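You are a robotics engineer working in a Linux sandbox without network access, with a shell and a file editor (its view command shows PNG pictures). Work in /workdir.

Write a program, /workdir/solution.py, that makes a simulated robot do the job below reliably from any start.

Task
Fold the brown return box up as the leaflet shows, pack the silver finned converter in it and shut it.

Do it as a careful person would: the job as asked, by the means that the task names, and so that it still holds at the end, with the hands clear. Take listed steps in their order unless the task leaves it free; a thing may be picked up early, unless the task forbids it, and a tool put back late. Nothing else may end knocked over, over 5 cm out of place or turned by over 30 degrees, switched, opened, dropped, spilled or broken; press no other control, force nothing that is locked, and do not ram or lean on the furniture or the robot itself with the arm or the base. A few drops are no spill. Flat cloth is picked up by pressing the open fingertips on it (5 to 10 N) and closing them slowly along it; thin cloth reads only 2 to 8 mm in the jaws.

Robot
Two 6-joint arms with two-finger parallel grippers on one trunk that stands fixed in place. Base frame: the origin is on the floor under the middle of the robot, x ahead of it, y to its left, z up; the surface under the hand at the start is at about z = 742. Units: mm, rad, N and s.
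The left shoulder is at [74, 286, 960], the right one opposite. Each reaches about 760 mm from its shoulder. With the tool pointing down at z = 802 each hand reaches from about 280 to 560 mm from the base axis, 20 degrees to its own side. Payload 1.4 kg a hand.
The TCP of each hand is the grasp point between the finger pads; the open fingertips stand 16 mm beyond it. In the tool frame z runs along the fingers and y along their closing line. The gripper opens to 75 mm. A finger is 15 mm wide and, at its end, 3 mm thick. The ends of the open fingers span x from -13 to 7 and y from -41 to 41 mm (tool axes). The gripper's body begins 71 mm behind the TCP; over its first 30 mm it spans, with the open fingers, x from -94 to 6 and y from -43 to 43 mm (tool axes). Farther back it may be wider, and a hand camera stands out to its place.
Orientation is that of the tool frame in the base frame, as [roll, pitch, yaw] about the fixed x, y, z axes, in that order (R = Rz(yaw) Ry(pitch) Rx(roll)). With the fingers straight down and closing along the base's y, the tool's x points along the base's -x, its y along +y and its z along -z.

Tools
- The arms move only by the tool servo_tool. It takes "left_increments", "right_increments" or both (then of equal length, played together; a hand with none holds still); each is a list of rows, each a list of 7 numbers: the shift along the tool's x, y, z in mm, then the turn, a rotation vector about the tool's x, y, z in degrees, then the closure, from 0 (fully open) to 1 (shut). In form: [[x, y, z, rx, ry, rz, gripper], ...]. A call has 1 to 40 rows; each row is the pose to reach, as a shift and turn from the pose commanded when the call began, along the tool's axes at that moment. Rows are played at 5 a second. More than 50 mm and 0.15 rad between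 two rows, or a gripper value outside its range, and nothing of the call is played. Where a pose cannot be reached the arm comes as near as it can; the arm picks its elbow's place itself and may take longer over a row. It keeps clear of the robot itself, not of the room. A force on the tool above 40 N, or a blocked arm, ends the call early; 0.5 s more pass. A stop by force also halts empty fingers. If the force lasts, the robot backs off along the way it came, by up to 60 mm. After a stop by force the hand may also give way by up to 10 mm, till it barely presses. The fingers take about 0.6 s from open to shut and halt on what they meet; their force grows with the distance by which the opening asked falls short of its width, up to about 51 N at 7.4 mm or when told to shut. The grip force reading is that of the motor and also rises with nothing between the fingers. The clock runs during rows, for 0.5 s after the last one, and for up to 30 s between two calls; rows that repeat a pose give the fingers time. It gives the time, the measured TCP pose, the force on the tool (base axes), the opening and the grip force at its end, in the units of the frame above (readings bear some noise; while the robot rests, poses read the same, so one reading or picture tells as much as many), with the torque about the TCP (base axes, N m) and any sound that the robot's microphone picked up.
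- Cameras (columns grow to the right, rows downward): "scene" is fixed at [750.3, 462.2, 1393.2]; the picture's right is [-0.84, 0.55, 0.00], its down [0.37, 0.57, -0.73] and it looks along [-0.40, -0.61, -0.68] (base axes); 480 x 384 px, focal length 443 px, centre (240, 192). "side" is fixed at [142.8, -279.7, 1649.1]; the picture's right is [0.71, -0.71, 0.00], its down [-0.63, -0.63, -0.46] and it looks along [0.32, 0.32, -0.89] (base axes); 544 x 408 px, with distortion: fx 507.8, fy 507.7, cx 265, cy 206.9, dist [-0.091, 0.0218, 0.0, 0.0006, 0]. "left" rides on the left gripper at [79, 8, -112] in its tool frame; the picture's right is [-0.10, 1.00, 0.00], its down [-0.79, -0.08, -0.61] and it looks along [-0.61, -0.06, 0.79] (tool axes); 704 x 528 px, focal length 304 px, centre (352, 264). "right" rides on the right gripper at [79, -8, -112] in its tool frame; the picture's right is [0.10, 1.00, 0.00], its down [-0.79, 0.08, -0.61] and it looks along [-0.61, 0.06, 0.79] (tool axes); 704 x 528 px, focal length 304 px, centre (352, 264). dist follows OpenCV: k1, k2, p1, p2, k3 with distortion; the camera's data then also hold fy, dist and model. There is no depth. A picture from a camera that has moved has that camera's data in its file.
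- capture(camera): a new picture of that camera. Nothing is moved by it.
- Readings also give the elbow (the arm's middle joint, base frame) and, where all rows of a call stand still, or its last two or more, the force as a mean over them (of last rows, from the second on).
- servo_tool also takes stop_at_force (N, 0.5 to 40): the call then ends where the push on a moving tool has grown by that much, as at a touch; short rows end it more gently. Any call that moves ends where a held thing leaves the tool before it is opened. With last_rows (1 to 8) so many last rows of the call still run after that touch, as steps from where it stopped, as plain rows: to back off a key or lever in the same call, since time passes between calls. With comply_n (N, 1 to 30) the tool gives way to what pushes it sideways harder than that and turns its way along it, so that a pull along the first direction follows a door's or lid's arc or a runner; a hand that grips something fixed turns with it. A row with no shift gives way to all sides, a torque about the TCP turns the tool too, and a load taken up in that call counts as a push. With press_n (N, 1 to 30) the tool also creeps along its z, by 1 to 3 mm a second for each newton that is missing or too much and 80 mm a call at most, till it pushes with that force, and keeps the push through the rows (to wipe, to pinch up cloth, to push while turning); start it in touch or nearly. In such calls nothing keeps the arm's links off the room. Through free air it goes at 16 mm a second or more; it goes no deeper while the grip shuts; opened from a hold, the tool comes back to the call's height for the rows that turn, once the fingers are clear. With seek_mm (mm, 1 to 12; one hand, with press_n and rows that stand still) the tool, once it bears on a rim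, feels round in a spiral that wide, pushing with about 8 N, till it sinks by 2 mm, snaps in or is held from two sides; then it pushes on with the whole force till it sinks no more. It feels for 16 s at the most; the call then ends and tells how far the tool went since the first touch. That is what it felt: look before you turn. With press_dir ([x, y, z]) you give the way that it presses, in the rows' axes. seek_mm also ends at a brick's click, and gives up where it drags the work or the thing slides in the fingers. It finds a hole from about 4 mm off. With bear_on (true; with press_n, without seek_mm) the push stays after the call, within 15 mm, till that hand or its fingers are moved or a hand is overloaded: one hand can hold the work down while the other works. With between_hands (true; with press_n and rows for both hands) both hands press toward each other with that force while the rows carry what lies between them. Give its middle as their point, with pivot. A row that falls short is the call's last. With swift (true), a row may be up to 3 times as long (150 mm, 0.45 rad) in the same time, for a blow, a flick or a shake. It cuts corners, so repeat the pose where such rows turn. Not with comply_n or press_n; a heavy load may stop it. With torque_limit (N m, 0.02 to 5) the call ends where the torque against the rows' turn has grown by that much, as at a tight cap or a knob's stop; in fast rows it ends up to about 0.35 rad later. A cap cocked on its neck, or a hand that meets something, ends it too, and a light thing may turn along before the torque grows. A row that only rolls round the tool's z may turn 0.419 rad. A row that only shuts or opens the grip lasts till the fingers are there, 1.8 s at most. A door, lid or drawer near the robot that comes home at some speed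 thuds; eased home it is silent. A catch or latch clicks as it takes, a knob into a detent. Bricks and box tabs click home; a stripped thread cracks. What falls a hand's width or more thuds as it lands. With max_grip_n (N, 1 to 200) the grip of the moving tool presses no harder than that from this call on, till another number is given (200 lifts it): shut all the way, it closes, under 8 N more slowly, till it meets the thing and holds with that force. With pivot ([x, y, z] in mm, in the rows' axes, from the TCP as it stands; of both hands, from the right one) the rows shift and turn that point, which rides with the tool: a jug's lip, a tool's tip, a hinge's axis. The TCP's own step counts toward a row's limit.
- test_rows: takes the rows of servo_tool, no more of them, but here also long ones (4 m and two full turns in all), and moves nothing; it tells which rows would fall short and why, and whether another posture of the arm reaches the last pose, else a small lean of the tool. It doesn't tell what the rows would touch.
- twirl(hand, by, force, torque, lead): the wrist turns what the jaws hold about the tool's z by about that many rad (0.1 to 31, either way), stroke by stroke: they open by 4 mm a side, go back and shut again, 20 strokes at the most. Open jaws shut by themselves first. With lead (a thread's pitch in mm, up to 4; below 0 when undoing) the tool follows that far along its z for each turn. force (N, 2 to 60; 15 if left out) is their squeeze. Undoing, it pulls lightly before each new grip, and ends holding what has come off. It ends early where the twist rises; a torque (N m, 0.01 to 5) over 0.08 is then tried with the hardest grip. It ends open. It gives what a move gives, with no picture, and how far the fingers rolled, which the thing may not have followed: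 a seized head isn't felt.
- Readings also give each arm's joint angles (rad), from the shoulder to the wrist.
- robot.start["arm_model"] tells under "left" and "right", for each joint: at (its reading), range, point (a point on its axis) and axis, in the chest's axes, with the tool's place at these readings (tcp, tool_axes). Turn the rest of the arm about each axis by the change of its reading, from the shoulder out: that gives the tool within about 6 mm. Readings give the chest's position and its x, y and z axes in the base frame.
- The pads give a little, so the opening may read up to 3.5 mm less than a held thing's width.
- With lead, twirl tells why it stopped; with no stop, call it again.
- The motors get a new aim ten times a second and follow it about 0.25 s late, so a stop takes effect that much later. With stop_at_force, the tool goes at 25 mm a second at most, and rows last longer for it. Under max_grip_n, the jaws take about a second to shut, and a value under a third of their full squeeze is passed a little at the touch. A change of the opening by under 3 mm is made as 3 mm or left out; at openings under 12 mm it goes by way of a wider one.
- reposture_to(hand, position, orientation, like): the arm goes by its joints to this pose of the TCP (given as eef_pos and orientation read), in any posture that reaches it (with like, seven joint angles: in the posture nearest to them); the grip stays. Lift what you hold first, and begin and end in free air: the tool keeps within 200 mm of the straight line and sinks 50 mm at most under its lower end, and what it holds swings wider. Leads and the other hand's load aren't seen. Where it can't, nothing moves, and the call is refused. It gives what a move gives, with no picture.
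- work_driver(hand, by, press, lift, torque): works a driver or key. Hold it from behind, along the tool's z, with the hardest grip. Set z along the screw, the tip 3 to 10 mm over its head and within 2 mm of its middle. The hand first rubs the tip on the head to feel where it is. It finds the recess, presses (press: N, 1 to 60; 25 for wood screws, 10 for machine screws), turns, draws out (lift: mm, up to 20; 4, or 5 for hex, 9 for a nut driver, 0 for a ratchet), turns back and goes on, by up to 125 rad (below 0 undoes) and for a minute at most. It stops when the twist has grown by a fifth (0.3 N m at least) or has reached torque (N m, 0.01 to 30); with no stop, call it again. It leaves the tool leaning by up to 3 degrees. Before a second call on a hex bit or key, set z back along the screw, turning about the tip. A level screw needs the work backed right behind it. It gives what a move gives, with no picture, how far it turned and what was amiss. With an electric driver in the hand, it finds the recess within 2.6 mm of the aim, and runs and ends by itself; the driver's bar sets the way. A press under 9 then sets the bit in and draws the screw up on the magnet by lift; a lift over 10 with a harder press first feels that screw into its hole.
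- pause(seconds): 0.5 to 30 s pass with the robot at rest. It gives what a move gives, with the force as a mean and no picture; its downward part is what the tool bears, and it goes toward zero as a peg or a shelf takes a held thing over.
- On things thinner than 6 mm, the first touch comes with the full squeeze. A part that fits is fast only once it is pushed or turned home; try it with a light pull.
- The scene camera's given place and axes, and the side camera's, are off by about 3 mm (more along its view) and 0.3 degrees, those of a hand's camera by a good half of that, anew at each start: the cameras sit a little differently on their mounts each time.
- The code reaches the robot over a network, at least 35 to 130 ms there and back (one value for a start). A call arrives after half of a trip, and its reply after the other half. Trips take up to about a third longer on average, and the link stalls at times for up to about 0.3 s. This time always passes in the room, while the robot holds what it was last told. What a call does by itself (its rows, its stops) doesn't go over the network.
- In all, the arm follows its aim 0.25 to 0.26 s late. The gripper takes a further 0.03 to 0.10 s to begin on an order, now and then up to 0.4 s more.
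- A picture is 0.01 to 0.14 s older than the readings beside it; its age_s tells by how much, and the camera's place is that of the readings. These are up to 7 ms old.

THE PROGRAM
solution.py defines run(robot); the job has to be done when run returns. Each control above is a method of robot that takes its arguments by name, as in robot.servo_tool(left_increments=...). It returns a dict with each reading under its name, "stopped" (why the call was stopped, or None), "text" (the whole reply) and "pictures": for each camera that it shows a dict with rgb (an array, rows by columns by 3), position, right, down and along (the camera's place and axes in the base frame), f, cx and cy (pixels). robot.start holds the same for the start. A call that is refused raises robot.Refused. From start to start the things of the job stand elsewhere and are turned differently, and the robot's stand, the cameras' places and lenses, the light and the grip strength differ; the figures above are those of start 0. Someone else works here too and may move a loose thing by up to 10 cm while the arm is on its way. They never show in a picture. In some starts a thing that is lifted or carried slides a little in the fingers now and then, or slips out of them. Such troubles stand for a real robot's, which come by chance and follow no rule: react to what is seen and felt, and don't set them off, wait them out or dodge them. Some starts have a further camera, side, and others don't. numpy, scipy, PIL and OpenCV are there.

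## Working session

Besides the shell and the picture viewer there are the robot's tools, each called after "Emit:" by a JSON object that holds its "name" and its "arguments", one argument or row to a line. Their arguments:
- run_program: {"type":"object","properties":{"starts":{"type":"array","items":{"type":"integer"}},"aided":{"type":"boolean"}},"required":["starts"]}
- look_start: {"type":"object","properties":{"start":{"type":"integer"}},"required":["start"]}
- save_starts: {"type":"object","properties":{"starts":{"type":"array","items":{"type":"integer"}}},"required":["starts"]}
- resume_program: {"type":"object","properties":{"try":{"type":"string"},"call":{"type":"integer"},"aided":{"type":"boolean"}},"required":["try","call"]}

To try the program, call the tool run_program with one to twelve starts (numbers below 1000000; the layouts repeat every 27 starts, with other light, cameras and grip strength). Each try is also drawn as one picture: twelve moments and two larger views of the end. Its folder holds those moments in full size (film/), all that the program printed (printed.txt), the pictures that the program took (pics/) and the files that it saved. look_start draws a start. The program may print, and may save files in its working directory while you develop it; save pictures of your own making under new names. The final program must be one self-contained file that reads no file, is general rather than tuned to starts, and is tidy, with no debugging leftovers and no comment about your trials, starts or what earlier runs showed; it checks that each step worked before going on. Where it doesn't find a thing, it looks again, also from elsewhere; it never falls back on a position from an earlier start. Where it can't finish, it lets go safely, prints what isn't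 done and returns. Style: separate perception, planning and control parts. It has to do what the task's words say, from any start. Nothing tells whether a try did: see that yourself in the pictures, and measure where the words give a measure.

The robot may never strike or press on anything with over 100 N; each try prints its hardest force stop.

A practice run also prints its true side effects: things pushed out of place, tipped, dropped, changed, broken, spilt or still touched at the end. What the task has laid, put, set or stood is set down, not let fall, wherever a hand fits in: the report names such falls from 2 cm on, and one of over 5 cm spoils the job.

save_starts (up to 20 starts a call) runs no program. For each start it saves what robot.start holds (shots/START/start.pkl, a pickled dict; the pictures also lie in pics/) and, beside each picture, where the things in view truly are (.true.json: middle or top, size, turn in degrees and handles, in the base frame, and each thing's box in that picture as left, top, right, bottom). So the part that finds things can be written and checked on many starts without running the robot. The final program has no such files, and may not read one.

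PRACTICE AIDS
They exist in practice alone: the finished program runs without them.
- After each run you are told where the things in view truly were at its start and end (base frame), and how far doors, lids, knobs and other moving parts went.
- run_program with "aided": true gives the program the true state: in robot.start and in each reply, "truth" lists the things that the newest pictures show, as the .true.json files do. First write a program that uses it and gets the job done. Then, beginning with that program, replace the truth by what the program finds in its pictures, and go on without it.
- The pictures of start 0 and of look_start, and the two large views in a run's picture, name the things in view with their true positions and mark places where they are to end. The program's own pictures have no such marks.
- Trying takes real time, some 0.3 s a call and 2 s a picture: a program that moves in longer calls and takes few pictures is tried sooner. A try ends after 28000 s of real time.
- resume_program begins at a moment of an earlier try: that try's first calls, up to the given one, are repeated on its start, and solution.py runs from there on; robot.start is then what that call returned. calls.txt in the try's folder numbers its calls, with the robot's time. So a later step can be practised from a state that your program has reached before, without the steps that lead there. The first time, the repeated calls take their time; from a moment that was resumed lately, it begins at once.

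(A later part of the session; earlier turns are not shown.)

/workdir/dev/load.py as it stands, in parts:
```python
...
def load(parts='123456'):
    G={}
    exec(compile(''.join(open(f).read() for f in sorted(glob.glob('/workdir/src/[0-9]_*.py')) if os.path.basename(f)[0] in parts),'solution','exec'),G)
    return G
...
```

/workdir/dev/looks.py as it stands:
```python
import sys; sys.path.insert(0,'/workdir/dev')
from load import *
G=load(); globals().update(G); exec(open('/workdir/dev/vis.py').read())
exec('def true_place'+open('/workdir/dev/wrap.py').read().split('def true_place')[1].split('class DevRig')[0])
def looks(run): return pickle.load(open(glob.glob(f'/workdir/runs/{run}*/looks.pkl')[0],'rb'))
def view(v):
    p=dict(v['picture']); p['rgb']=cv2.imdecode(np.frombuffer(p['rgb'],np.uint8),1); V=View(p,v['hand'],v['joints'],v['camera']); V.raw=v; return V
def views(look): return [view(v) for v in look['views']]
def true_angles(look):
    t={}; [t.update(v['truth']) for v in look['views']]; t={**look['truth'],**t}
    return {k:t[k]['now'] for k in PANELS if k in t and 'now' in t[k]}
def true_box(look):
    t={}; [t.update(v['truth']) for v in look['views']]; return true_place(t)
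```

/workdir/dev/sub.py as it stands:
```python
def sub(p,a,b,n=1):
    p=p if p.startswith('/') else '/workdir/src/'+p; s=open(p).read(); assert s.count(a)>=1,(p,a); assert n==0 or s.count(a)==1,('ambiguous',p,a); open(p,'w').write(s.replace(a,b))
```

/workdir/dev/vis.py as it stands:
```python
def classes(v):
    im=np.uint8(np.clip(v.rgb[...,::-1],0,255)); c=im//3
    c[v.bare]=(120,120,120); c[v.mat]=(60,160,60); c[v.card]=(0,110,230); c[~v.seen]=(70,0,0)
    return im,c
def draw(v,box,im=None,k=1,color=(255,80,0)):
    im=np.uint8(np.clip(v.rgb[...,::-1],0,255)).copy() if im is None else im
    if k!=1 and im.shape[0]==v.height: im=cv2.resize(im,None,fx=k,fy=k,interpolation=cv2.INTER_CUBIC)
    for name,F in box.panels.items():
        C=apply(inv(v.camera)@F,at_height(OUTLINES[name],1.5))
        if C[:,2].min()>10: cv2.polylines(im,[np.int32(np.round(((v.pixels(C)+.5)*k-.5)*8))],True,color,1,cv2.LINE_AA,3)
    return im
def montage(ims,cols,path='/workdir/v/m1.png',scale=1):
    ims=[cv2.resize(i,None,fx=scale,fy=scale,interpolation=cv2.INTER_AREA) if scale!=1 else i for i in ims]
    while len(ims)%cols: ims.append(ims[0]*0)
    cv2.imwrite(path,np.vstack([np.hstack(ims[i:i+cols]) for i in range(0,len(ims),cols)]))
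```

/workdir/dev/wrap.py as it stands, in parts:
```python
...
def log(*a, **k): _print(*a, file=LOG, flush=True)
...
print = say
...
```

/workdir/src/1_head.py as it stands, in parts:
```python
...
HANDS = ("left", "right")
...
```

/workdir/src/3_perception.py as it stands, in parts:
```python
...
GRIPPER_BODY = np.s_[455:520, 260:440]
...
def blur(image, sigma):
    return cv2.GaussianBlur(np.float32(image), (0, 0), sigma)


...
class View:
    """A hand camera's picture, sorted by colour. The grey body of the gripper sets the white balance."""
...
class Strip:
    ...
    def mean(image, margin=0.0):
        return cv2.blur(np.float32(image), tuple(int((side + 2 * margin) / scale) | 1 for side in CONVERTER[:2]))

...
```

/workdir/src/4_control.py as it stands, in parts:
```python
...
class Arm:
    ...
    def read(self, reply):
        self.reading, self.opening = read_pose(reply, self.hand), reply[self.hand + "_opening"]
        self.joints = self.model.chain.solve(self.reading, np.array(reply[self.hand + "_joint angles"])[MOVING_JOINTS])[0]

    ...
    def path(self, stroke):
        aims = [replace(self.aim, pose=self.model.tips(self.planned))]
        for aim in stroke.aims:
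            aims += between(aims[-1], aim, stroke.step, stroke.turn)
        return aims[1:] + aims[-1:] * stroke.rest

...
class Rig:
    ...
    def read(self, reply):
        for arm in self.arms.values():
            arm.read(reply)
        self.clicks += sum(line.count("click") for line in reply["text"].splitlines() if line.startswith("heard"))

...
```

View /workdir/v/a.png

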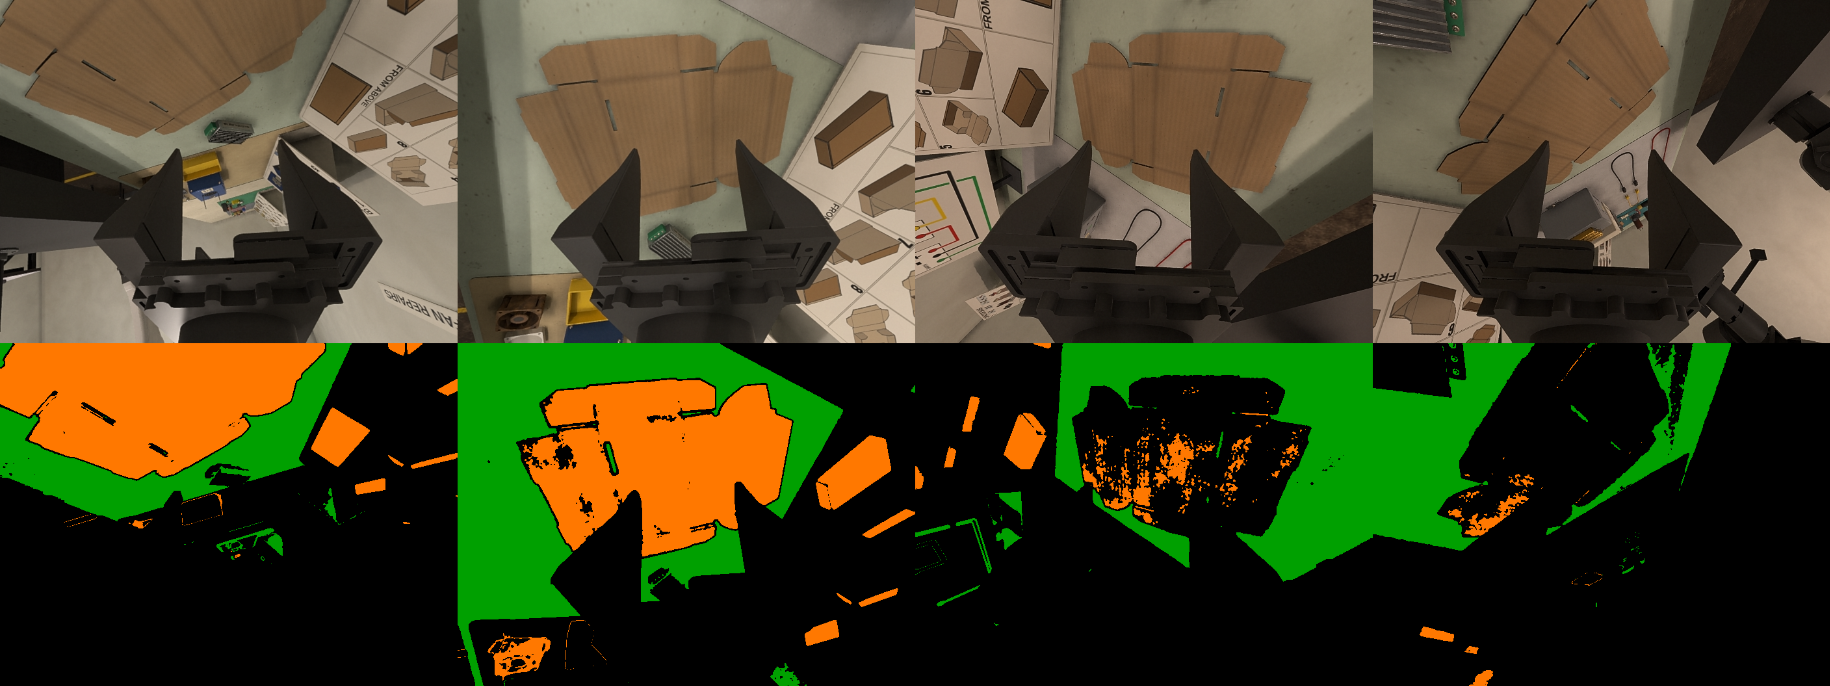

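```bash
cd /workdir; ls; wc -l src/*.py; cat src/3_perception.py
```

```text
dev
pics
runs
shots
solution.py
src
start0
v
  126 src/1_head.py
  281 src/2_models.py
  344 src/3_perception.py
  253 src/4_control.py
  587 src/5_planning.py
  492 src/6_job.py
 2083 total
# ----------------------------------------------------------------------------------- perception

GRIPPER_BODY = np.s_[455:520, 260:440]
CONVERTER = np.array([88.0, 50.0, 24.0])
FIN_PITCH = 6.9
CONVERTER_SCORE = 1.8
CLOSE_FIT, FAIR_FIT, POOR_FIT = 0.025, 0.04, 0.08
FAINT_EDGE, EDGE_DOUBT, EDGE_WEIGHT = 0.025, 0.3, 9
SURPRISE_WEIGHT = 0.03


def blur(image, sigma):
    return cv2.GaussianBlur(np.float32(image), (0, 0), sigma)


def sample(image, pixels, order=1):
    return map_coordinates(image, [pixels[..., 1], pixels[..., 0]], order=order)


def shares(pixels, lengths, sigma=3.0):
    """The length of edge that each pixel stands for, so that edges which fall together count once."""
    i, j = cKDTree(pixels).query_pairs(3 * sigma, output_type="ndarray").T
    overlap = np.exp(-0.5 * ((pixels[i] - pixels[j]) ** 2).sum(1) / sigma ** 2)
    crowd = lengths + np.bincount(np.r_[i, j], np.r_[overlap * lengths[j], overlap * lengths[i]], len(pixels))
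    return lengths / np.maximum(crowd / (sigma * np.sqrt(2 * np.pi)), 1)


class View:
    """A hand camera's picture, sorted by colour. The grey body of the gripper sets the white balance."""

    def __init__(self, picture, hand, joints, camera):
        self.hand, self.joints, self.camera = hand, joints, camera
        self.focal, self.centre = picture["f"], np.array([picture["cx"], picture["cy"]]) - 0.5
        rgb = np.float32(picture["rgb"]) + 1
        grey = rgb[GRIPPER_BODY].mean((0, 1))
        self.rgb = np.float16(rgb * (grey.mean() / grey))
        self.height, self.width = rgb.shape[:2]
        red, green, blue = np.log(blur(self.rgb, 1.2)).transpose(2, 0, 1)
        warmth, greenness, light = red - blue, green - (red + blue) / 2, np.exp(green)
        mat = (np.abs(warmth) < 0.15) & (greenness > 0.04) & (light > 1.5 * grey.mean())
        light /= np.percentile(light[mat], 70) if mat.sum() > 2000 else 3.8 * grey.mean()
        neutral = (np.abs(warmth) < 0.2) & (greenness < 0.04)
        dark = (warmth < 0.25) & (light < 0.42) & ~mat
        _, blobs = cv2.connectedComponents(cv2.morphologyEx(np.uint8(dark), cv2.MORPH_OPEN, np.ones((3, 3))))
        own = (blobs == np.bincount(blobs[GRIPPER_BODY].ravel()).argmax()) & dark
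        self.seen = cv2.dilate(np.uint8(own), np.ones((7, 7))) == 0
        self.mat = mat & self.seen
        self.grey = neutral & self.seen
        brown = (warmth > np.interp(light, (0.18, 0.28), (0.56, 0.39))) & (warmth < 0.9)
        self.card = brown & (np.abs(greenness - 0.05) < 0.08) & (light > 0.08)
        self.clear_of_hands = cv2.dilate(np.uint8(dark & (cv2.dilate(np.uint8(self.card), np.ones((3, 3))) == 0)), np.ones((7, 7))) == 0
        self.bare = self.mat | (self.seen & (warmth < 0.2) & (light > 0.55))
        self.evidence = np.int8(self.card) - np.int8(self.bare)

    def pixels(self, points):
        """Where points given in the camera's frame show."""
        return points[..., :2] / np.maximum(points[..., 2:], 1.0) * self.focal + self.centre

    def project(self, points):
        return self.pixels(apply(inv(self.camera), points))

    def silhouette(self, box):
        mask = np.zeros((self.height, self.width), np.uint8)
        to_camera = inv(self.camera)
        for name, frame in box.panels.items():
            corners = apply(to_camera @ frame, np.vstack([at_height(OUTLINES[name], z) for z in (0, CARD)]))
            if corners[:, 2].min() > 20:
                cv2.fillConvexPoly(mask, cv2.convexHull(np.int32(np.round(self.pixels(corners) * 16))), 1, shift=4)
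        return cv2.erode(mask, np.ones((3, 3)))

    @cached_property
    def edges(self):
        """How clearly an edge runs through each pixel: as a vector at twice its normal's angle, and whether that can be told."""
        light = np.log(blur(np.float32(self.rgb).mean(-1), 0.9) + 8)
        slope = (cv2.Sobel(light, cv2.CV_32F, 1, 0) + 1j * cv2.Sobel(light, cv2.CV_32F, 0, 1)) / 8
        doubled = slope ** 2 / (np.abs(slope) ** 2 + FAINT_EDGE ** 2)
        return blur(np.dstack([doubled.real, doubled.imag, np.ones_like(light)]) * self.clear_of_hands[..., None], 0.8)

    def agreement(self, box):
        """The pixels of card, less those of bare ground, that the box would cover, and the edges found where it has its own."""
        mask = self.silhouette(box)
        points, directions = box.edges_seen_from(self.camera[:3, 3])
        pixels = self.project(points)
        along = (self.project(points + EDGE_SPACING * directions) - pixels) @ (1, 1j)
        cos, sin, known = cv2.remap(self.edges, np.float32(pixels[None]), None, cv2.INTER_LINEAR)[0].T
        found = -((cos - 1j * sin) * along ** 2).real / (np.abs(along) ** 2 + 1e-6) - EDGE_DOUBT * known
        return cv2.mean(self.evidence, mask)[0] * cv2.countNonZero(mask) + EDGE_WEIGHT * found @ shares(pixels, np.abs(along))

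    def top_view(self, image, centre, half, scale, z, yaw=0):
        """The image laid onto the level z round a centre; columns run along the yaw, `scale` mm apart."""
        plane = inv(self.camera) @ pose(rz(yaw), (*centre[:2], z))
        lens = np.array([[self.focal, 0, self.centre[0]], [0, self.focal, self.centre[1]], [0, 0, 1]])
        H = lens @ plane[:3, [0, 1, 3]] @ [[scale, 0, -half], [0, scale, -half], [0, 0, 1]]
        size = int(2 * half / scale) + 1
        laid = cv2.warpPerspective(np.float32(image), H, (size, size), flags=cv2.INTER_LINEAR | cv2.WARP_INVERSE_MAP)
        steps = np.arange(size)
        return laid * (H[2, 0] * steps + H[2, 1] * steps[:, None] + H[2, 2] > 20)


def search_box(views, box, distance, angle):
    """The best place for the box, folded as it is, within that distance and angle of where it was."""
    frames = box.at((0, 0, 0)).panels
    points = np.vstack([apply(frames[name], spread[::2]) for name, spread in PANEL_POINTS.items()])
    offsets = at_height(box.place[:2] + np.mgrid[-distance:distance + 1:10, -distance:distance + 1:10].reshape(2, -1).T, 0)
    images = [np.pad(blur(view.evidence, 2), 1) for view in views]
    candidates = []
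    for yaw in box.place[2] + np.arange(-angle, angle + 1, 6):
        scores = 0
        for view, image in zip(views, images):
            local = np.float32(apply(inv(view.camera), points @ rz(yaw).T)) + np.float32(offsets @ view.camera[:3, :3])[:, None]
            pixels = np.clip(view.pixels(local) + 1.5, 0, (view.width + 1, view.height + 1)).astype(int)
            scores = scores + image[pixels[..., 1], pixels[..., 0]].sum(1)
        candidates.append((scores.max(), (*offsets[scores.argmax(), :2], wrap(yaw))))
    fits = [fit_box(views, box.at(place), steps=(6, 3)) for _, place in sorted(candidates)[-4:]]
    return min(fits, key=lambda fit: misfit(views, fit))


def fit_box(views, box, names=(), steps=(6, 3, 1.5, 0.7, 0.3)):
    """Refine the box's place and the angles of the named panels. Two creases in a row are also tried together."""
    expected = box.angles
    pairs = [pair for row in (FRONT, BACK) for pair in combinations(row, 2) if set(pair) <= set(names)]

    def score(candidate):
        surprise = sum(np.log1p(abs(candidate.angles[name] - expected[name]) / 25) * CARRIED_AREA[name] for name in names)
        return sum(view.agreement(candidate) for view in views) - SURPRISE_WEIGHT * surprise

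    def moved(box, change, way):
        return box.at(box.place + change * way)

    def refolded(box, change, ways):
        return box.folded({name: np.clip(box.angles[name] + change * way, *FOLD_RANGES[name]) for name, way in ways.items()})

    slides = [partial(moved, way=way) for way in np.diag([1, 1, 0.5])]
    folds = [partial(refolded, ways=ways) for ways in [{name: 1.5} for name in names] + [{a: 1.5, b: -1.5} for a, b in pairs]]

    def climb(box, steps, moves):
        best = score(box)
        for step in steps:
            before = None
            while box is not before:
                before = box
                for change, move in product((step, -step), moves):
                    candidate = move(box, change)
                    value = score(candidate)
                    if value > best:
                        box, best = candidate, value
        return box

    def scan(box, group, step):
        grid = product(*(np.arange(*FOLD_RANGES[name], step) for name in group))
        return max([box] + [box.folded(dict(zip(group, angles))) for angles in grid], key=score)

    box = climb(box, steps[:3], slides)
    for _ in range(2 if names else 0):
        for name in names:
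            box = scan(box, [name], 4.0)
        box = climb(box, steps[1:3], slides + folds)
        for pair in pairs:
            if misfit(views, box) > CLOSE_FIT:
                box = max(box, climb(scan(box, pair, 7.0), steps[1:3], slides + folds), key=score)
    return climb(box, steps[3:], slides + folds)


def find_box(views, box, names):
    """The box as the views show it, or None. Unless it fits where it was, it is sought all round, and other panels may have moved."""
    found = fit_box(views, box, names)
    if misfit(views, found) > FAIR_FIT:
        found = min(found, fit_box(views, search_box(views, box, 130, 60), names), key=partial(misfit, views))
    if misfit(views, found) > FAIR_FIT:
        others = fit_box(views, found, [name for name in FOLD_RANGES if name in (*names, "lid") or abs(box.angles[name]) > 10])
        found = others if misfit(views, others) < 0.7 * misfit(views, found) else found
    return found if misfit(views, found) <= POOR_FIT else None


def misfit(views, box):
    """Bare ground within the box's outline and card just outside it, as a share of the card within."""
    wrong = right = 0
    for view in views:
        mask = view.silhouette(box)
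        rim, around = cv2.dilate(mask, np.ones((5, 5))), cv2.dilate(mask, np.ones((27, 27)))
        wrong += view.bare[mask > 0].sum() + view.card[around > rim].sum()
        right += view.card[mask > 0].sum()
    return (wrong + 100) / (right + 1)


def blank_in_camera(view, box):
    """The flat blank's full pose in the camera's frame from its edges, with the information matrix, or None."""
    rgb = blur(view.rgb, 0.7)
    red, green, blue = np.median(rgb[view.card & (view.silhouette(box) > 0)], axis=0)
    off_card = rgb[..., 1] + rgb[..., 2] - (green + blue) / red * rgb[..., 0]
    card, mat = np.float32(view.card), np.float32(view.mat)
    guess, x = inv(view.camera) @ box.frame, np.zeros(6)
    for reach in (20, 12, 6, 3, 3):
        T = twist(x) @ guess
        cut_face_shows = ((inv(T)[:3, 3] - at_height(EDGE_POINTS, 0)) * EDGE_NORMALS).sum(1) > 0
        points = np.c_[EDGE_POINTS, np.where(cut_face_shows, 0, CARD)]
        pixels = view.pixels(apply(T, points))
        along = view.pixels(apply(T, points + np.cross((0, 0, 1), EDGE_NORMALS))) - pixels
        along /= norm(along, axis=1)[:, None] + 1e-9
        across = np.c_[-along[:, 1], along[:, 0]]
        offsets = np.arange(-reach - 8, reach + 8.1, 0.5)
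        lines = pixels[:, None] + offsets[:, None] * across[:, None]
        profile = sum(sample(off_card, lines + a * along[:, None]) for a in (-1.2, 0, 1.2)) / 3
        on_card, on_mat, c = sample(card, lines), sample(mat, lines), np.arange(16, len(offsets) - 16)
        border = (np.maximum(on_card[:, c - 7], on_card[:, c - 15]) > 0.5) & (np.maximum(on_mat[:, c + 5], on_mat[:, c + 8]) > 0.5)
        strength = (profile[:, c + 3] - profile[:, c - 3]) * border * np.exp(-0.5 * (offsets[c] / reach) ** 2)
        found = (strength.max(1) > 0.07 * red) & (np.abs(pixels - view.centre) < view.centre - 8).all(1)
        if found.sum() < 70:
            return None
        window = c[strength.argmax(1)][:, None] + np.arange(-4, 5)
        slope = np.maximum(np.take_along_axis(profile, window + 1, 1) - np.take_along_axis(profile, window - 1, 1), 0) ** 2 + 1e-6
        edges = pixels + ((slope * offsets[window]).sum(1) / slope.sum(1) + 0.15)[:, None] * across

        def residuals(x):
            return ((view.pixels(apply(twist(x) @ guess, points)) - edges) * across).sum(1)[found]

        x, information = gauss_newton(residuals, x, np.r_[[25] * 3, [0.1] * 3], max(reach / 4, 0.7))
    return (twist(x) @ guess, information) if np.median(np.abs(residuals(x))) < 0.4 else None


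def calibrate(models, sightings, place):
    """Fit both arms' errors to sightings (view, blank's pose in the camera, information) of the blank at rest.

    Gives the errors, the blank's place and how far each sighting is off, in units of its own uncertainty."""
    n = len(ArmModel.SPREAD)
    own = {"left": np.arange(n), "right": np.arange(n, 2 * n)}
    sigma = np.r_[ArmModel.SPREAD, ArmModel.SPREAD, 30, 30, 10]
    floor = np.diag(np.r_[[0.35] * 3, [0.06 * DEG] * 3] ** 2)
    x = np.zeros(len(sigma))

    def gap(x, view, seen):
        camera = models[view.hand].camera(view.joints, x[own[view.hand]])
        return pose_gap(inv(camera) @ on_table(place + x[-3:]) @ inv(seen), np.eye(4))

    for turn in range(6):
        H, gradient, misses = np.eye(len(x)), x / sigma, []
        for view, seen, information in sightings:
            whiten = np.linalg.cholesky(inv(2 * inv(information) + floor)).T
            r, columns = whiten @ gap(x, view, seen), np.r_[own[view.hand], 2 * n:2 * n + 3]
            J = np.array([(whiten @ gap(x + 1e-3 * step, view, seen) - r) / 1e-3 for step in np.diag(sigma)[columns]]).T
            weight = 1 / (1 + r @ r / 25) if turn > 1 else 1.0
            H[np.ix_(columns, columns)] += weight * J.T @ J
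            gradient[columns] += weight * J.T @ r
            misses.append(norm(r))
        x = x - sigma * np.linalg.solve(H, gradient)
    return {hand: x[own[hand]] for hand in HANDS}, place + x[-3:], np.array(misses)


def fingertip_pixel(view, guess):
    """Where the end of an open finger shows against a plain light ground, or None."""
    left, top = np.round(guess).astype(int) - (20, 12)
    patch = cv2.resize(np.float32(view.rgb[top:top + 26, left:left + 40]).mean(-1), None, fx=4, fy=4, interpolation=cv2.INTER_CUBIC)
    dark, light = np.percentile(patch[72:], 8), np.median(patch[:40])
    if light < 1.6 * dark or patch[:16].min() < 0.7 * light:
        return None
    _, blobs, stats, _ = cv2.connectedComponentsWithStats(np.uint8(patch < (dark + light) / 2))
    finger = blobs == 1 + stats[1:, cv2.CC_STAT_AREA].argmax()
    widths = finger.sum(1)
    end = np.argmax(widths >= 10)
    if not 8 < end < 76 or not 22 < widths[end + 16] < 52:
        return None
    return np.array([left + (np.nonzero(finger[end + 4:end + 20])[1].mean() + 0.5) / 4 - 0.5, top + end / 4 - 0.5])


def tips_in_camera(model, views):
    """The fingertips' pose in the camera's frame, from views with the fingers wide open, or None."""
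    ends = apply(inv(model.mount), [(6, -39, 16), (6, 39, 16)])
    rounding = np.array([(-0.8, 0.7), (1.3, 0.7)])
    found = []
    for guess in views[0].pixels(ends):
        pixels = [p for p in (fingertip_pixel(view, guess) for view in views) if p is not None]
        if not pixels:
            return None
        found.append(np.median(pixels, axis=0))
    offset, _ = gauss_newton(lambda t: (views[0].pixels(ends + t) + rounding - found).ravel(), np.zeros(3), np.array([2.0, 2, 4]), 0.5)
    return shift(offset) @ inv(model.mount) @ FINGERTIPS


@dataclass(frozen=True)
class Strip:
    """The borders of the free, green strip of the bench."""

    front: float
    back: float
    right: float
    left: float


def best_run(values):
    """The first and the last index of the stretch with the greatest sum."""
    sums = np.r_[0, np.cumsum(values)]
    end = np.argmax(sums - np.minimum.accumulate(sums))
    return np.array([np.argmin(sums[:end + 1]) - 0.5, end - 0.5])


def find_strip(views, box):
    half, scale = 450, 5
    green = other = 0
    for view in views:
        clear = view.seen & (cv2.dilate(view.silhouette(box), np.ones((9, 9))) == 0)
        green = green + view.top_view(view.mat & clear, box.place, half, scale, TABLE)
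        other = other + view.top_view(~view.mat & clear, box.place, half, scale, TABLE)
    votes = np.sign(green - 0.5 * other)
    middle = half // scale
    rows = best_run(votes[:, middle - 15:middle + 35].sum(1))
    columns = best_run(votes[int(rows[0]) + 5:int(rows[1]) - 5].sum(0))
    return Strip(*(box.place[0] - half + scale * columns), *(box.place[1] - half + scale * rows))


def find_converter(views, strip, centre, distance, floor=TABLE):
    """The place of the converter's finned body on the strip, within that distance of the centre, or None."""
    score, place = max(converter_match(view, strip, centre, distance, floor) for view in views)
    return np.array(place) if score > CONVERTER_SCORE else None


def converter_match(view, strip, centre, distance, floor):
    """How well the likeliest place in a view matches the converter, and that place.

    It shows as a grey oblong on a ground of another colour, ribbed along its length."""
    scale, half, z = 1.5, distance + 75, floor + CONVERTER[2] / 2
    light = np.log(np.float32(view.rgb).mean(-1))
    ribs = np.clip(light - blur(light, 3), -0.15, 0.15) * view.grey
    greyness = np.float32(view.grey) - np.float32(view.seen & ~view.grey)
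    steps = np.arange(-half, half + 0.01, scale)
    wave = 2 * np.pi * steps[:, None] / FIN_PITCH
    grid = np.stack(np.meshgrid(steps, steps), -1)
    within = norm(grid, axis=-1) < distance

    def mean(image, margin=0.0):
        return cv2.blur(np.float32(image), tuple(int((side + 2 * margin) / scale) | 1 for side in CONVERTER[:2]))

    def match(yaw):
        grey, pattern = (view.top_view(image, centre, half, scale, z, yaw) for image in (greyness, ribs))
        ribbed = np.hypot(mean(pattern * np.cos(wave), -4), mean(pattern * np.sin(wave), -4))
        contrast = mean(grey) - (mean(grey, 16) * 9840 - mean(grey, 6) * 6200) / 3640
        x, y = (centre[:2] + grid @ rz(yaw)[:2, :2].T).transpose(2, 0, 1)
        scores = (contrast + 40 * ribbed) * (within & (x < strip.back - 25) & (y > strip.right - 40))
        best = np.unravel_index(scores.argmax(), scores.shape)
        return scores[best], (x[best], y[best], wrap(yaw, 180))

    yaw = max(map(match, range(0, 180, 4)))[1][2]
    return max(map(match, yaw + np.arange(-3, 3.1)))
```

```bash
cd /workdir; cat /tmp/c.py; cat dev/evalfit.py; cat dev/load.py; ls -d tries/* runs/* 2>/dev/null | tail -30
```

```text
import sys; sys.path.insert(0,'/workdir/dev')
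from load import *
G=load(); globals().update(G)
L=pickle.load(open('/workdir/runs/073_start85/looks.pkl','rb'))[0]
box=Box(np.array([384,168,23.]))
out=[]
for k,v in enumerate(L['views']):
    p=dict(v['picture']); p['rgb']=cv2.imdecode(np.frombuffer(p['rgb'],np.uint8),1)
    V=View(p,v['hand'],v['joints'],v['camera']); b=search_box([V],box,60,18); r=blank_in_camera(V,b)
    print(k,v['hand'],np.round(b.place),'ok' if r else '--','misfit %.2f'%misfit([V],b),'card',V.card.sum(),'mat',V.mat.sum(),'grey',np.round(np.float32(p['rgb'])[GRIPPER_BODY].mean((0,1)),1))
    if k in (6,10,30,34):
        m=np.zeros(p['rgb'].shape,np.uint8); m[V.card]=(0,120,255); m[V.mat]=(0,160,0); out.append(np.vstack([p['rgb'][...,::-1],m]))
cv2.imwrite('/workdir/v/a.png',cv2.resize(np.hstack(out),None,fx=.65,fy=.65))
import sys,time
exec(open('/workdir/dev/looks.py').read())
for a in sys.argv[1:]:
    if '=' in a: k,v=a.split('='); G[k]=eval(v)
runs=[a for a in sys.argv[1:] if '=' not in a]
SHORT = {n: ''.join(w[0] for w in n.split()) for n in PANELS}; SHORT.update(flap='fl', lid='lid')
E={}; T=[]
for run in runs:
    run,*rng=run.split(':'); L=looks(run); lo,hi=(int(rng[0]),int(rng[1])) if rng else (0,999)
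    for i,l in enumerate(L):
        if l['kind']!='look' or not l['watched'] or not lo<=i<=hi: continue
        ta=true_angles(l); fresh={}; [fresh.update(v['truth']) for v in l['views']]
        before=Box(*l['before'])
        if G.get('CHANGED') and i and 'after' in L[i-1] and L[i-1]['after'][1]==before.angles: continue
        if G.get('NOEXP') and i and 'after' in L[i-1]: before=before.folded({k:a for k,a in true_angles(L[i-1]).items()})
        start=before.folded({k:a for k,a in ta.items() if k not in l['watched']})
        V=views(l); t=time.time(); box=fit_box(V,start,l['watched']); T.append(time.time()-t)
        err={k:box.angles[k]-fresh[k]['now'] for k in l['watched'] if k in fresh}
        for k,e in err.items(): E.setdefault(SHORT[k],[]).append((e,l['after'][1][k]-fresh[k]['now']))
        m=misfit(V,box)
        if max(map(abs,err.values()),default=0)>G.get('SHOW',7) or m>0.035: print(run[-2:],i,'misfit %.3f'%m,' '.join('%s %.0f/%.0f(%.0f)'%(SHORT[k],box.angles[k],fresh[k]['now'],before.angles[k]) for k in err if abs(err[k])>4))
print('time %.2f'%np.mean(T))
print(' | '.join('%s n%d %.1f,%.1f (old %.1f,%.1f)'%(k,len(e),*np.percentile(np.abs(e)[:,0],(50,90)),*np.percentile(np.abs(e)[:,1],(50,90))) for k,e in ((k,np.array(e)) for k,e in E.items())))
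import glob,json,pickle,os,numpy as np
def load(parts='123456'):
    G={}
    exec(compile(''.join(open(f).read() for f in sorted(glob.glob('/workdir/src/[0-9]_*.py')) if os.path.basename(f)[0] in parts),'solution','exec'),G)
    return G
def start(n): return pickle.load(open(f'/workdir/shots/{n}/start.pkl','rb'))
def truth(n):
    T={}
    for f in sorted(glob.glob(f'/workdir/shots/{n}/pics/*.true.json')):
        t=json.load(open(f))
        for e in (t if isinstance(t,list) else t['things']): T[e['name']]=e
    return T
STANDS=json.load(open('/workdir/dev/stands.json'))
POSES=json.load(open('/workdir/dev/trueposes.json'))
runs/069_start39
runs/069_start41
runs/069_start52
runs/069_start53
runs/070_start54
runs/070_start55
runs/070_start60
runs/070_start62
runs/070_start63
runs/070_start66
runs/070_start79
runs/070_start80
runs/071_start79
runs/072_start56
runs/072_start57
runs/072_start58
runs/072_start59
runs/072_start61
runs/072_start64
runs/072_start65
runs/072_start67
runs/073_start83
runs/073_start84
runs/073_start85
runs/073_start86
runs/073_start88
runs/073_start91
runs/073_start92
runs/073_start94
runs/073_start95
```

```bash
cd /workdir; cat dev/looks.py; cat > dev/colors.py <<'E'
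import sys
exec(open('/workdir/dev/looks.py').read())
for run in sorted(glob.glob('/workdir/runs/0[67][0-9]_start*')):
    if not os.path.exists(run+'/looks.pkl') or run<'/workdir/runs/066': continue
    try: L=pickle.load(open(run+'/looks.pkl','rb'))
    except Exception as e: continue
    if not L or L[0]['kind']!='calibrate': continue
    for hand in HANDS:
        rows=[]
        for v in L[0]['views'][::3]:
            if v['hand']!=hand: continue
            p=dict(v['picture']); p['rgb']=cv2.imdecode(np.frombuffer(p['rgb'],np.uint8),1)
            V=View(p,v['hand'],v['joints'],v['camera'])
            red,green,blue=np.log(blur(V.rgb,1.2)).transpose(2,0,1); w=red-blue; g=green-(red+blue)/2
            if V.mat.sum()<3000: continue
            c=(w>np.median(w[V.mat])+0.41)&(np.abs(g-.05)<.08)&(np.exp(green)>.5*np.median(np.exp(green[V.mat])))
            grey=(np.float32(p['rgb'])+1)[GRIPPER_BODY].mean((0,1))
            rows.append([grey.mean(),np.log(grey[0]/grey[2]),np.median(w[V.mat]),np.median(g[V.mat]),np.median(np.exp(green[V.mat])),np.median(w[c]) if c.sum()>2000 else np.nan,np.median(g[c]) if c.sum()>2000 else np.nan])
        r=np.array(rows); m=np.nanmedian(r,0)
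        print(run[-11:],hand[0],'grey %.0f w %.2f | mat w %.3f (%.3f..%.3f) g %.3f L %.0f | card w %.3f d %.3f g %.3f'%(m[0],m[1],m[2],r[:,2].min(),r[:,2].max(),m[3],m[4],m[5],m[5]-m[2],m[6]))
E
python dev/colors.py
```

```text
import sys; sys.path.insert(0,'/workdir/dev')
from load import *
G=load(); globals().update(G); exec(open('/workdir/dev/vis.py').read())
exec('def true_place'+open('/workdir/dev/wrap.py').read().split('def true_place')[1].split('class DevRig')[0])
def looks(run): return pickle.load(open(glob.glob(f'/workdir/runs/{run}*/looks.pkl')[0],'rb'))
def view(v):
    p=dict(v['picture']); p['rgb']=cv2.imdecode(np.frombuffer(p['rgb'],np.uint8),1); V=View(p,v['hand'],v['joints'],v['camera']); V.raw=v; return V
def views(look): return [view(v) for v in look['views']]
def true_angles(look):
    t={}; [t.update(v['truth']) for v in look['views']]; t={**look['truth'],**t}
    return {k:t[k]['now'] for k in PANELS if k in t and 'now' in t[k]}
def true_box(look):
    t={}; [t.update(v['truth']) for v in look['views']]; return true_place(t)
067_start12 l grey 27 w 0.10 | mat w -0.028 (-0.057..0.016) g 0.067 L 117 | card w 0.420 d 0.447 g 0.041
067_start12 r grey 27 w 0.15 | mat w -0.050 (-0.083..-0.011) g 0.061 L 137 | card w 0.407 d 0.457 g 0.037
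/067_start4 l grey 44 w -0.07 | mat w -0.001 (-0.008..0.055) g 0.062 L 165 | card w 0.446 d 0.447 g 0.041
/067_start4 r grey 32 w 0.05 | mat w -0.033 (-0.089..-0.006) g 0.057 L 153 | card w 0.421 d 0.453 g 0.035
/067_start6 l grey 31 w 0.06 | mat w -0.025 (-0.047..0.015) g 0.066 L 145 | card w 0.443 d 0.467 g 0.045
/067_start6 r grey 29 w 0.08 | mat w -0.027 (-0.063..-0.002) g 0.065 L 145 | card w 0.428 d 0.454 g 0.044
068_start27 l grey 27 w 0.09 | mat w -0.022 (-0.074..0.014) g 0.071 L 126 | card w 0.436 d 0.458 g 0.042
068_start27 r grey 33 w 0.12 | mat w -0.039 (-0.094..-0.025) g 0.071 L 132 | card w 0.415 d 0.454 g 0.044
068_start28 l grey 39 w 0.09 | mat w -0.037 (-0.055..0.011) g 0.063 L 173 | card w 0.432 d 0.469 g 0.045
068_start28 r grey 35 w -0.07 | mat w -0.016 (-0.038..0.013) g 0.058 L 160 | card w 0.450 d 0.466 g 0.039
068_start33 l grey 35 w 0.02 | mat w -0.017 (-0.042..0.029) g 0.067 L 148 | card w 0.446 d 0.463 g 0.045
068_start33 r grey 30 w 0.03 | mat w -0.023 (-0.050..-0.001) g 0.071 L 159 | card w 0.439 d 0.462 g 0.049
068_start39 l grey 39 w 0.00 | mat w -0.006 (-0.016..0.031) g 0.071 L 134 | card w 0.429 d 0.435 g 0.042
068_start39 r grey 25 w 0.11 | mat w -0.048 (-0.073..-0.012) g 0.064 L 124 | card w 0.407 d 0.455 g 0.035
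068_start52 l grey 30 w -0.04 | mat w 0.004 (-0.016..0.030) g 0.064 L 144 | card w 0.465 d 0.460 g 0.042
068_start52 r grey 31 w 0.10 | mat w -0.044 (-0.049..-0.019) g 0.063 L 150 | card w 0.416 d 0.460 g 0.040
068_start53 l grey 38 w 0.07 | mat w -0.013 (-0.038..0.002) g 0.068 L 141 | card w 0.449 d 0.461 g 0.049
068_start53 r grey 30 w 0.12 | mat w -0.061 (-0.091..-0.022) g 0.065 L 136 | card w 0.399 d 0.460 g 0.039
069_start32 l grey 32 w 0.07 | mat w -0.012 (-0.044..-0.004) g 0.071 L 136 | card w 0.442 d 0.453 g 0.045
069_start32 r grey 33 w 0.14 | mat w -0.060 (-0.086..-0.018) g 0.060 L 156 | card w 0.402 d 0.462 g 0.039
069_start33 l grey 35 w 0.01 | mat w -0.013 (-0.042..0.043) g 0.069 L 148 | card w 0.446 d 0.459 g 0.047
069_start33 r grey 30 w 0.03 | mat w -0.023 (-0.051..-0.001) g 0.070 L 160 | card w 0.439 d 0.462 g 0.049
069_start36 l grey 37 w -0.04 | mat w 0.004 (-0.029..0.036) g 0.062 L 168 | card w 0.458 d 0.454 g 0.043
069_start36 r grey 38 w 0.09 | mat w -0.038 (-0.065..-0.012) g 0.056 L 182 | card w 0.424 d 0.462 g 0.039
069_start39 l grey 39 w 0.00 | mat w -0.006 (-0.016..0.031) g 0.070 L 134 | card w 0.429 d 0.435 g 0.042
069_start39 r grey 25 w 0.11 | mat w -0.049 (-0.074..-0.012) g 0.064 L 124 | card w 0.406 d 0.455 g 0.035
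069_start41 l grey 39 w 0.02 | mat w -0.015 (-0.037..0.021) g 0.062 L 144 | card w 0.446 d 0.460 g 0.042
069_start41 r grey 29 w 0.09 | mat w -0.052 (-0.084..-0.019) g 0.056 L 157 | card w 0.418 d 0.470 g 0.040
069_start52 l grey 30 w -0.04 | mat w 0.004 (-0.016..0.029) g 0.064 L 144 | card w 0.465 d 0.460 g 0.042
069_start52 r grey 30 w 0.10 | mat w -0.045 (-0.049..-0.019) g 0.063 L 138 | card w 0.416 d 0.461 g 0.040
069_start53 l grey 38 w 0.07 | mat w -0.013 (-0.039..0.002) g 0.068 L 142 | card w 0.449 d 0.461 g 0.049
069_start53 r grey 29 w 0.12 | mat w -0.061 (-0.092..-0.022) g 0.065 L 135 | card w 0.400 d 0.461 g 0.039
070_start54 l grey 26 w 0.04 | mat w -0.010 (-0.043..0.007) g 0.068 L 125 | card w 0.448 d 0.458 g 0.040
070_start54 r grey 33 w 0.07 | mat w -0.026 (-0.052..-0.016) g 0.066 L 122 | card w 0.436 d 0.462 g 0.039
070_start55 l grey 29 w 0.02 | mat w -0.029 (-0.045..0.006) g 0.070 L 132 | card w 0.444 d 0.472 g 0.045
070_start55 r grey 31 w 0.04 | mat w -0.053 (-0.069..-0.017) g 0.063 L 144 | card w 0.414 d 0.467 g 0.040
070_start60 l grey 35 w 0.11 | mat w -0.038 (-0.063..-0.002) g 0.065 L 152 | card w 0.432 d 0.470 g 0.044
070_start60 r grey 38 w 0.16 | mat w -0.045 (-0.066..-0.020) g 0.068 L 162 | card w 0.423 d 0.468 g 0.045
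070_start62 l grey 38 w 0.11 | mat w -0.019 (-0.037..0.002) g 0.078 L 126 | card w 0.434 d 0.453 g 0.050
070_start62 r grey 25 w 0.28 | mat w -0.101 (-0.134..-0.044) g 0.066 L 115 | card w 0.373 d 0.474 g 0.039
070_start63 l grey 46 w -0.09 | mat w 0.005 (-0.034..0.039) g 0.073 L 184 | card w 0.445 d 0.439 g 0.049
070_start63 r grey 38 w -0.06 | mat w -0.023 (-0.058..0.009) g 0.067 L 182 | card w 0.429 d 0.453 g 0.044
070_start66 l grey 32 w 0.08 | mat w -0.018 (-0.036..0.002) g 0.075 L 125 | card w 0.429 d 0.447 g 0.043
070_start66 r grey 25 w 0.13 | mat w -0.044 (-0.071..-0.013) g 0.061 L 109 | card w 0.425 d 0.469 g 0.034
070_start79 l grey 38 w 0.10 | mat w -0.021 (-0.085..0.016) g 0.063 L 148 | card w 0.448 d 0.470 g 0.042
070_start79 r grey 33 w 0.10 | mat w -0.038 (-0.066..-0.009) g 0.065 L 141 | card w 0.441 d 0.479 g 0.040
070_start80 l grey 46 w 0.10 | mat w -0.019 (-0.049..0.016) g 0.069 L 172 | card w 0.433 d 0.452 g 0.052
070_start80 r grey 29 w -0.08 | mat w -0.008 (-0.034..0.014) g 0.059 L 162 | card w 0.446 d 0.455 g 0.037
073_start83 l grey 32 w 0.06 | mat w -0.016 (-0.066..-0.005) g 0.065 L 145 | card w 0.442 d 0.458 g 0.045
073_start83 r grey 29 w -0.01 | mat w -0.027 (-0.069..0.001) g 0.059 L 148 | card w 0.442 d 0.469 g 0.038
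073_start85 l grey 33 w 0.21 | mat w -0.033 (-0.062..-0.015) g 0.073 L 121 | card w 0.436 d 0.469 g 0.048
073_start85 r grey 22 w 0.37 | mat w -0.109 (-0.134..-0.057) g 0.068 L 120 | card w 0.368 d 0.477 g 0.038
073_start86 l grey 42 w 0.07 | mat w -0.015 (-0.079..-0.006) g 0.069 L 167 | card w 0.436 d 0.452 g 0.049
073_start86 r grey 31 w 0.05 | mat w -0.037 (-0.066..0.008) g 0.059 L 175 | card w 0.417 d 0.454 g 0.038
073_start88 l grey 35 w 0.06 | mat w -0.016 (-0.065..0.001) g 0.072 L 139 | card w 0.434 d 0.449 g 0.046
073_start88 r grey 33 w -0.01 | mat w -0.020 (-0.046..-0.009) g 0.069 L 148 | card w 0.451 d 0.470 g 0.043
073_start91 l grey 31 w 0.05 | mat w -0.013 (-0.058..0.011) g 0.066 L 143 | card w 0.438 d 0.450 g 0.041
073_start91 r grey 39 w -0.07 | mat w -0.003 (-0.033..0.005) g 0.064 L 155 | card w 0.446 d 0.449 g 0.038
073_start94 l grey 46 w -0.06 | mat w -0.004 (-0.028..0.037) g 0.067 L 147 | card w 0.438 d 0.442 g 0.043
073_start94 r grey 35 w -0.06 | mat w -0.019 (-0.032..-0.001) g 0.064 L 151 | card w 0.441 d 0.460 g 0.037
073_start95 l grey 32 w 0.01 | mat w -0.014 (-0.028..0.023) g 0.076 L 129 | card w 0.442 d 0.456 g 0.049
073_start95 r grey 24 w 0.00 | mat w -0.028 (-0.048..-0.004) g 0.080 L 129 | card w 0.438 d 0.467 g 0.052
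```

```bash
cd /workdir; cp -r src dev/src_bak_073; python - <<'E'
import sys; sys.path.insert(0,'dev')
from sub import sub
f='src/3_perception.py'
sub(f,'''class View:
    """A hand camera's picture, sorted by colour. The grey body of the gripper sets the white balance."""
''','''def tints(rgb):
    """Each pixel's warmth (red against blue), greenness and brightness."""
    red, green, blue = np.log(blur(rgb, 1.2)).transpose(2, 0, 1)
    return red - blue, green - (red + blue) / 2, np.exp(green)


def white_balanced(rgb):
    """Balanced roughly on the grey body of the gripper, then finely on the green mat if enough of that shows."""
    grey = rgb[GRIPPER_BODY].mean((0, 1))
    rgb = rgb * (grey.mean() / grey)
    warmth, greenness, light = tints(rgb)
    mat = (np.abs(warmth + 0.05) < 0.17) & (greenness > 0.04) & (light > 1.5 * grey.mean())
    cast = np.median(warmth[mat]) - MAT_WARMTH if mat.sum() > 5000 else 0.0
    return rgb * np.exp(np.float32([-0.5, 0, 0.5]) * cast), grey.mean()


class View:
    """A hand camera's picture, sorted by colour."""
''')
sub(f,'''        rgb = np.float32(picture["rgb"]) + 1
        grey = rgb[GRIPPER_BODY].mean((0, 1))
        self.rgb = np.float16(rgb * (grey.mean() / grey))
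        self.height, self.width = rgb.shape[:2]
        red, green, blue = np.log(blur(self.rgb, 1.2)).transpose(2, 0, 1)
        warmth, greenness, light = red - blue, green - (red + blue) / 2, np.exp(green)
        mat = (np.abs(warmth) < 0.15) & (greenness > 0.04) & (light > 1.5 * grey.mean())
        light /= np.percentile(light[mat], 70) if mat.sum() > 2000 else 3.8 * grey.mean()
''','''        rgb, grey = white_balanced(np.float32(picture["rgb"]) + 1)
        self.rgb = np.float16(rgb)
        self.height, self.width = rgb.shape[:2]
        warmth, greenness, light = tints(rgb)
        mat = (np.abs(warmth) < 0.15) & (greenness > 0.04) & (light > 1.5 * grey)
        light /= np.percentile(light[mat], 70) if mat.sum() > 2000 else 3.8 * grey
''')
sub(f,'''FIN_PITCH = 6.9
''','''FIN_PITCH = 6.9
MAT_WARMTH = -0.02
''')
E
python /tmp/c.py | awk '{print $1,$2,$3,$4,$5,$6,$7,$8,$9,$10,$11,$12}' | cut -c1-80; nproc
```

```text
0 left [373. 174. 23.] ok misfit 0.05 card 57624 mat 53025
1 right [391. 167. 20.] ok misfit 0.02 card 32331 mat 63832
2 left [373. 165. 26.] ok misfit 0.05 card 42012 mat 52648
3 right [387. 168. 20.] ok misfit 0.01 card 35870 mat 77700
4 left [405. 195. 38.] -- misfit 0.11 card 29904 mat 55376
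5 left [360. 171. 28.] ok misfit 0.01 card 83904 mat 54751
6 left [367. 175. 28.] ok misfit 0.02 card 79991 mat 39609
7 left [390. 208. 35.] -- misfit 0.10 card 37052 mat 62725
8 left [405. 231. 40.] -- misfit 0.29 card 9534 mat 55530
9 left [376. 176. 24.] ok misfit 0.09 card 68524 mat 88183
10 left [380. 175. 23.] ok misfit 0.04 card 87202 mat 101100
11 left [363. 185. 30.] ok misfit 0.08 card 87410 mat 55432
12 left [377. 178. 23.] ok misfit 0.01 card 88588 mat 77275
13 left [384. 181. 23.] ok misfit 0.05 card 65970 mat 96586
14 left [337. 176. 17.] ok misfit 0.11 card 52380 mat 51810
15 left [373. 178. 23.] ok misfit 0.03 card 74603 mat 89919
16 left [344. 195. 11.] -- misfit 0.11 card 61532 mat 54696
17 left [374. 175. 23.] ok misfit 0.05 card 57244 mat 90051
18 left [353. 192. 14.] ok misfit 0.07 card 46841 mat 55995
19 left [381. 179. 23.] ok misfit 0.04 card 64746 mat 101293
20 left [380. 182. 23.] ok misfit 0.01 card 57100 mat 104947
21 left [343. 156. 32.] ok misfit 0.06 card 54305 mat 34185
22 left [376. 184. 24.] ok misfit 0.05 card 79816 mat 66638
23 left [373. 171. 23.] ok misfit 0.05 card 73385 mat 35022
24 right [456. 167. 29.] -- misfit 109.25 card 192 mat 10450
25 right [428. 146. 18.] -- misfit 0.15 card 7286 mat 57614
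26 right [384. 168. 20.] -- misfit 0.41 card 2483 mat 70166
27 right [384. 175. 20.] -- misfit 15.74 card 2403 mat 13165
28 right [396. 175. 20.] -- misfit 12.99 card 2945 mat 37637
29 right [387. 172. 20.] -- misfit 0.14 card 7718 mat 77198
30 right [387. 179. 22.] ok misfit 0.08 card 13528 mat 79106
31 right [384. 181. 18.] -- misfit 29.96 card 2121 mat 25944
32 right [390. 185. 22.] -- misfit 59.89 card 3462 mat 15964
33 right [384. 168. 20.] ok misfit 0.05 card 19017 mat 62742
34 right [381. 170. 20.] -- misfit 0.37 card 3901 mat 55746
35 right [381. 173. 20.] -- misfit 0.12 card 9576 mat 58550
36 right [387. 176. 18.] -- misfit 0.16 card 18632 mat 61164
37 right [384. 179. 20.] ok misfit 0.10 card 22326 mat 50471
38 right [384. 184. 18.] -- misfit 2.53 card 14022 mat 37183
39 right [309. 140. 29.] -- misfit 13.88 card 8570 mat 37514
40 right [391. 182. 23.] -- misfit 0.05 card 13814 mat 91512
41 right [321. 148. 28.] -- misfit 5.92 card 5712 mat 43869
42 right [391. 179. 18.] ok misfit 0.03 card 24441 mat 61786
43 right [383. 171. 20.] ok misfit 0.01 card 49986 mat 100504
44 right [388. 167. 20.] ok misfit 0.02 card 35253 mat 79157
45 left [370. 162. 24.] ok misfit 0.05 card 41153 mat 53513
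2Traceback (most recent call last):
  File "<stdin>", line 4, in <module>
  File "/workdir/dev/sub.py", line 2, in sub
    p=p if p.startswith('/') else '/workdir/src/'+p; s=open(p).read(); assert s.count(a)>=1,(p,a); assert n==0 or s.count(a)==1,('ambiguous',p,a); open(p,'w').write(s.replace(a,b))
                                                       ~~~~^^^
FileNotFoundError: [Errno 2] No such file or directory: '/workdir/src/src/3_perception.py'
```

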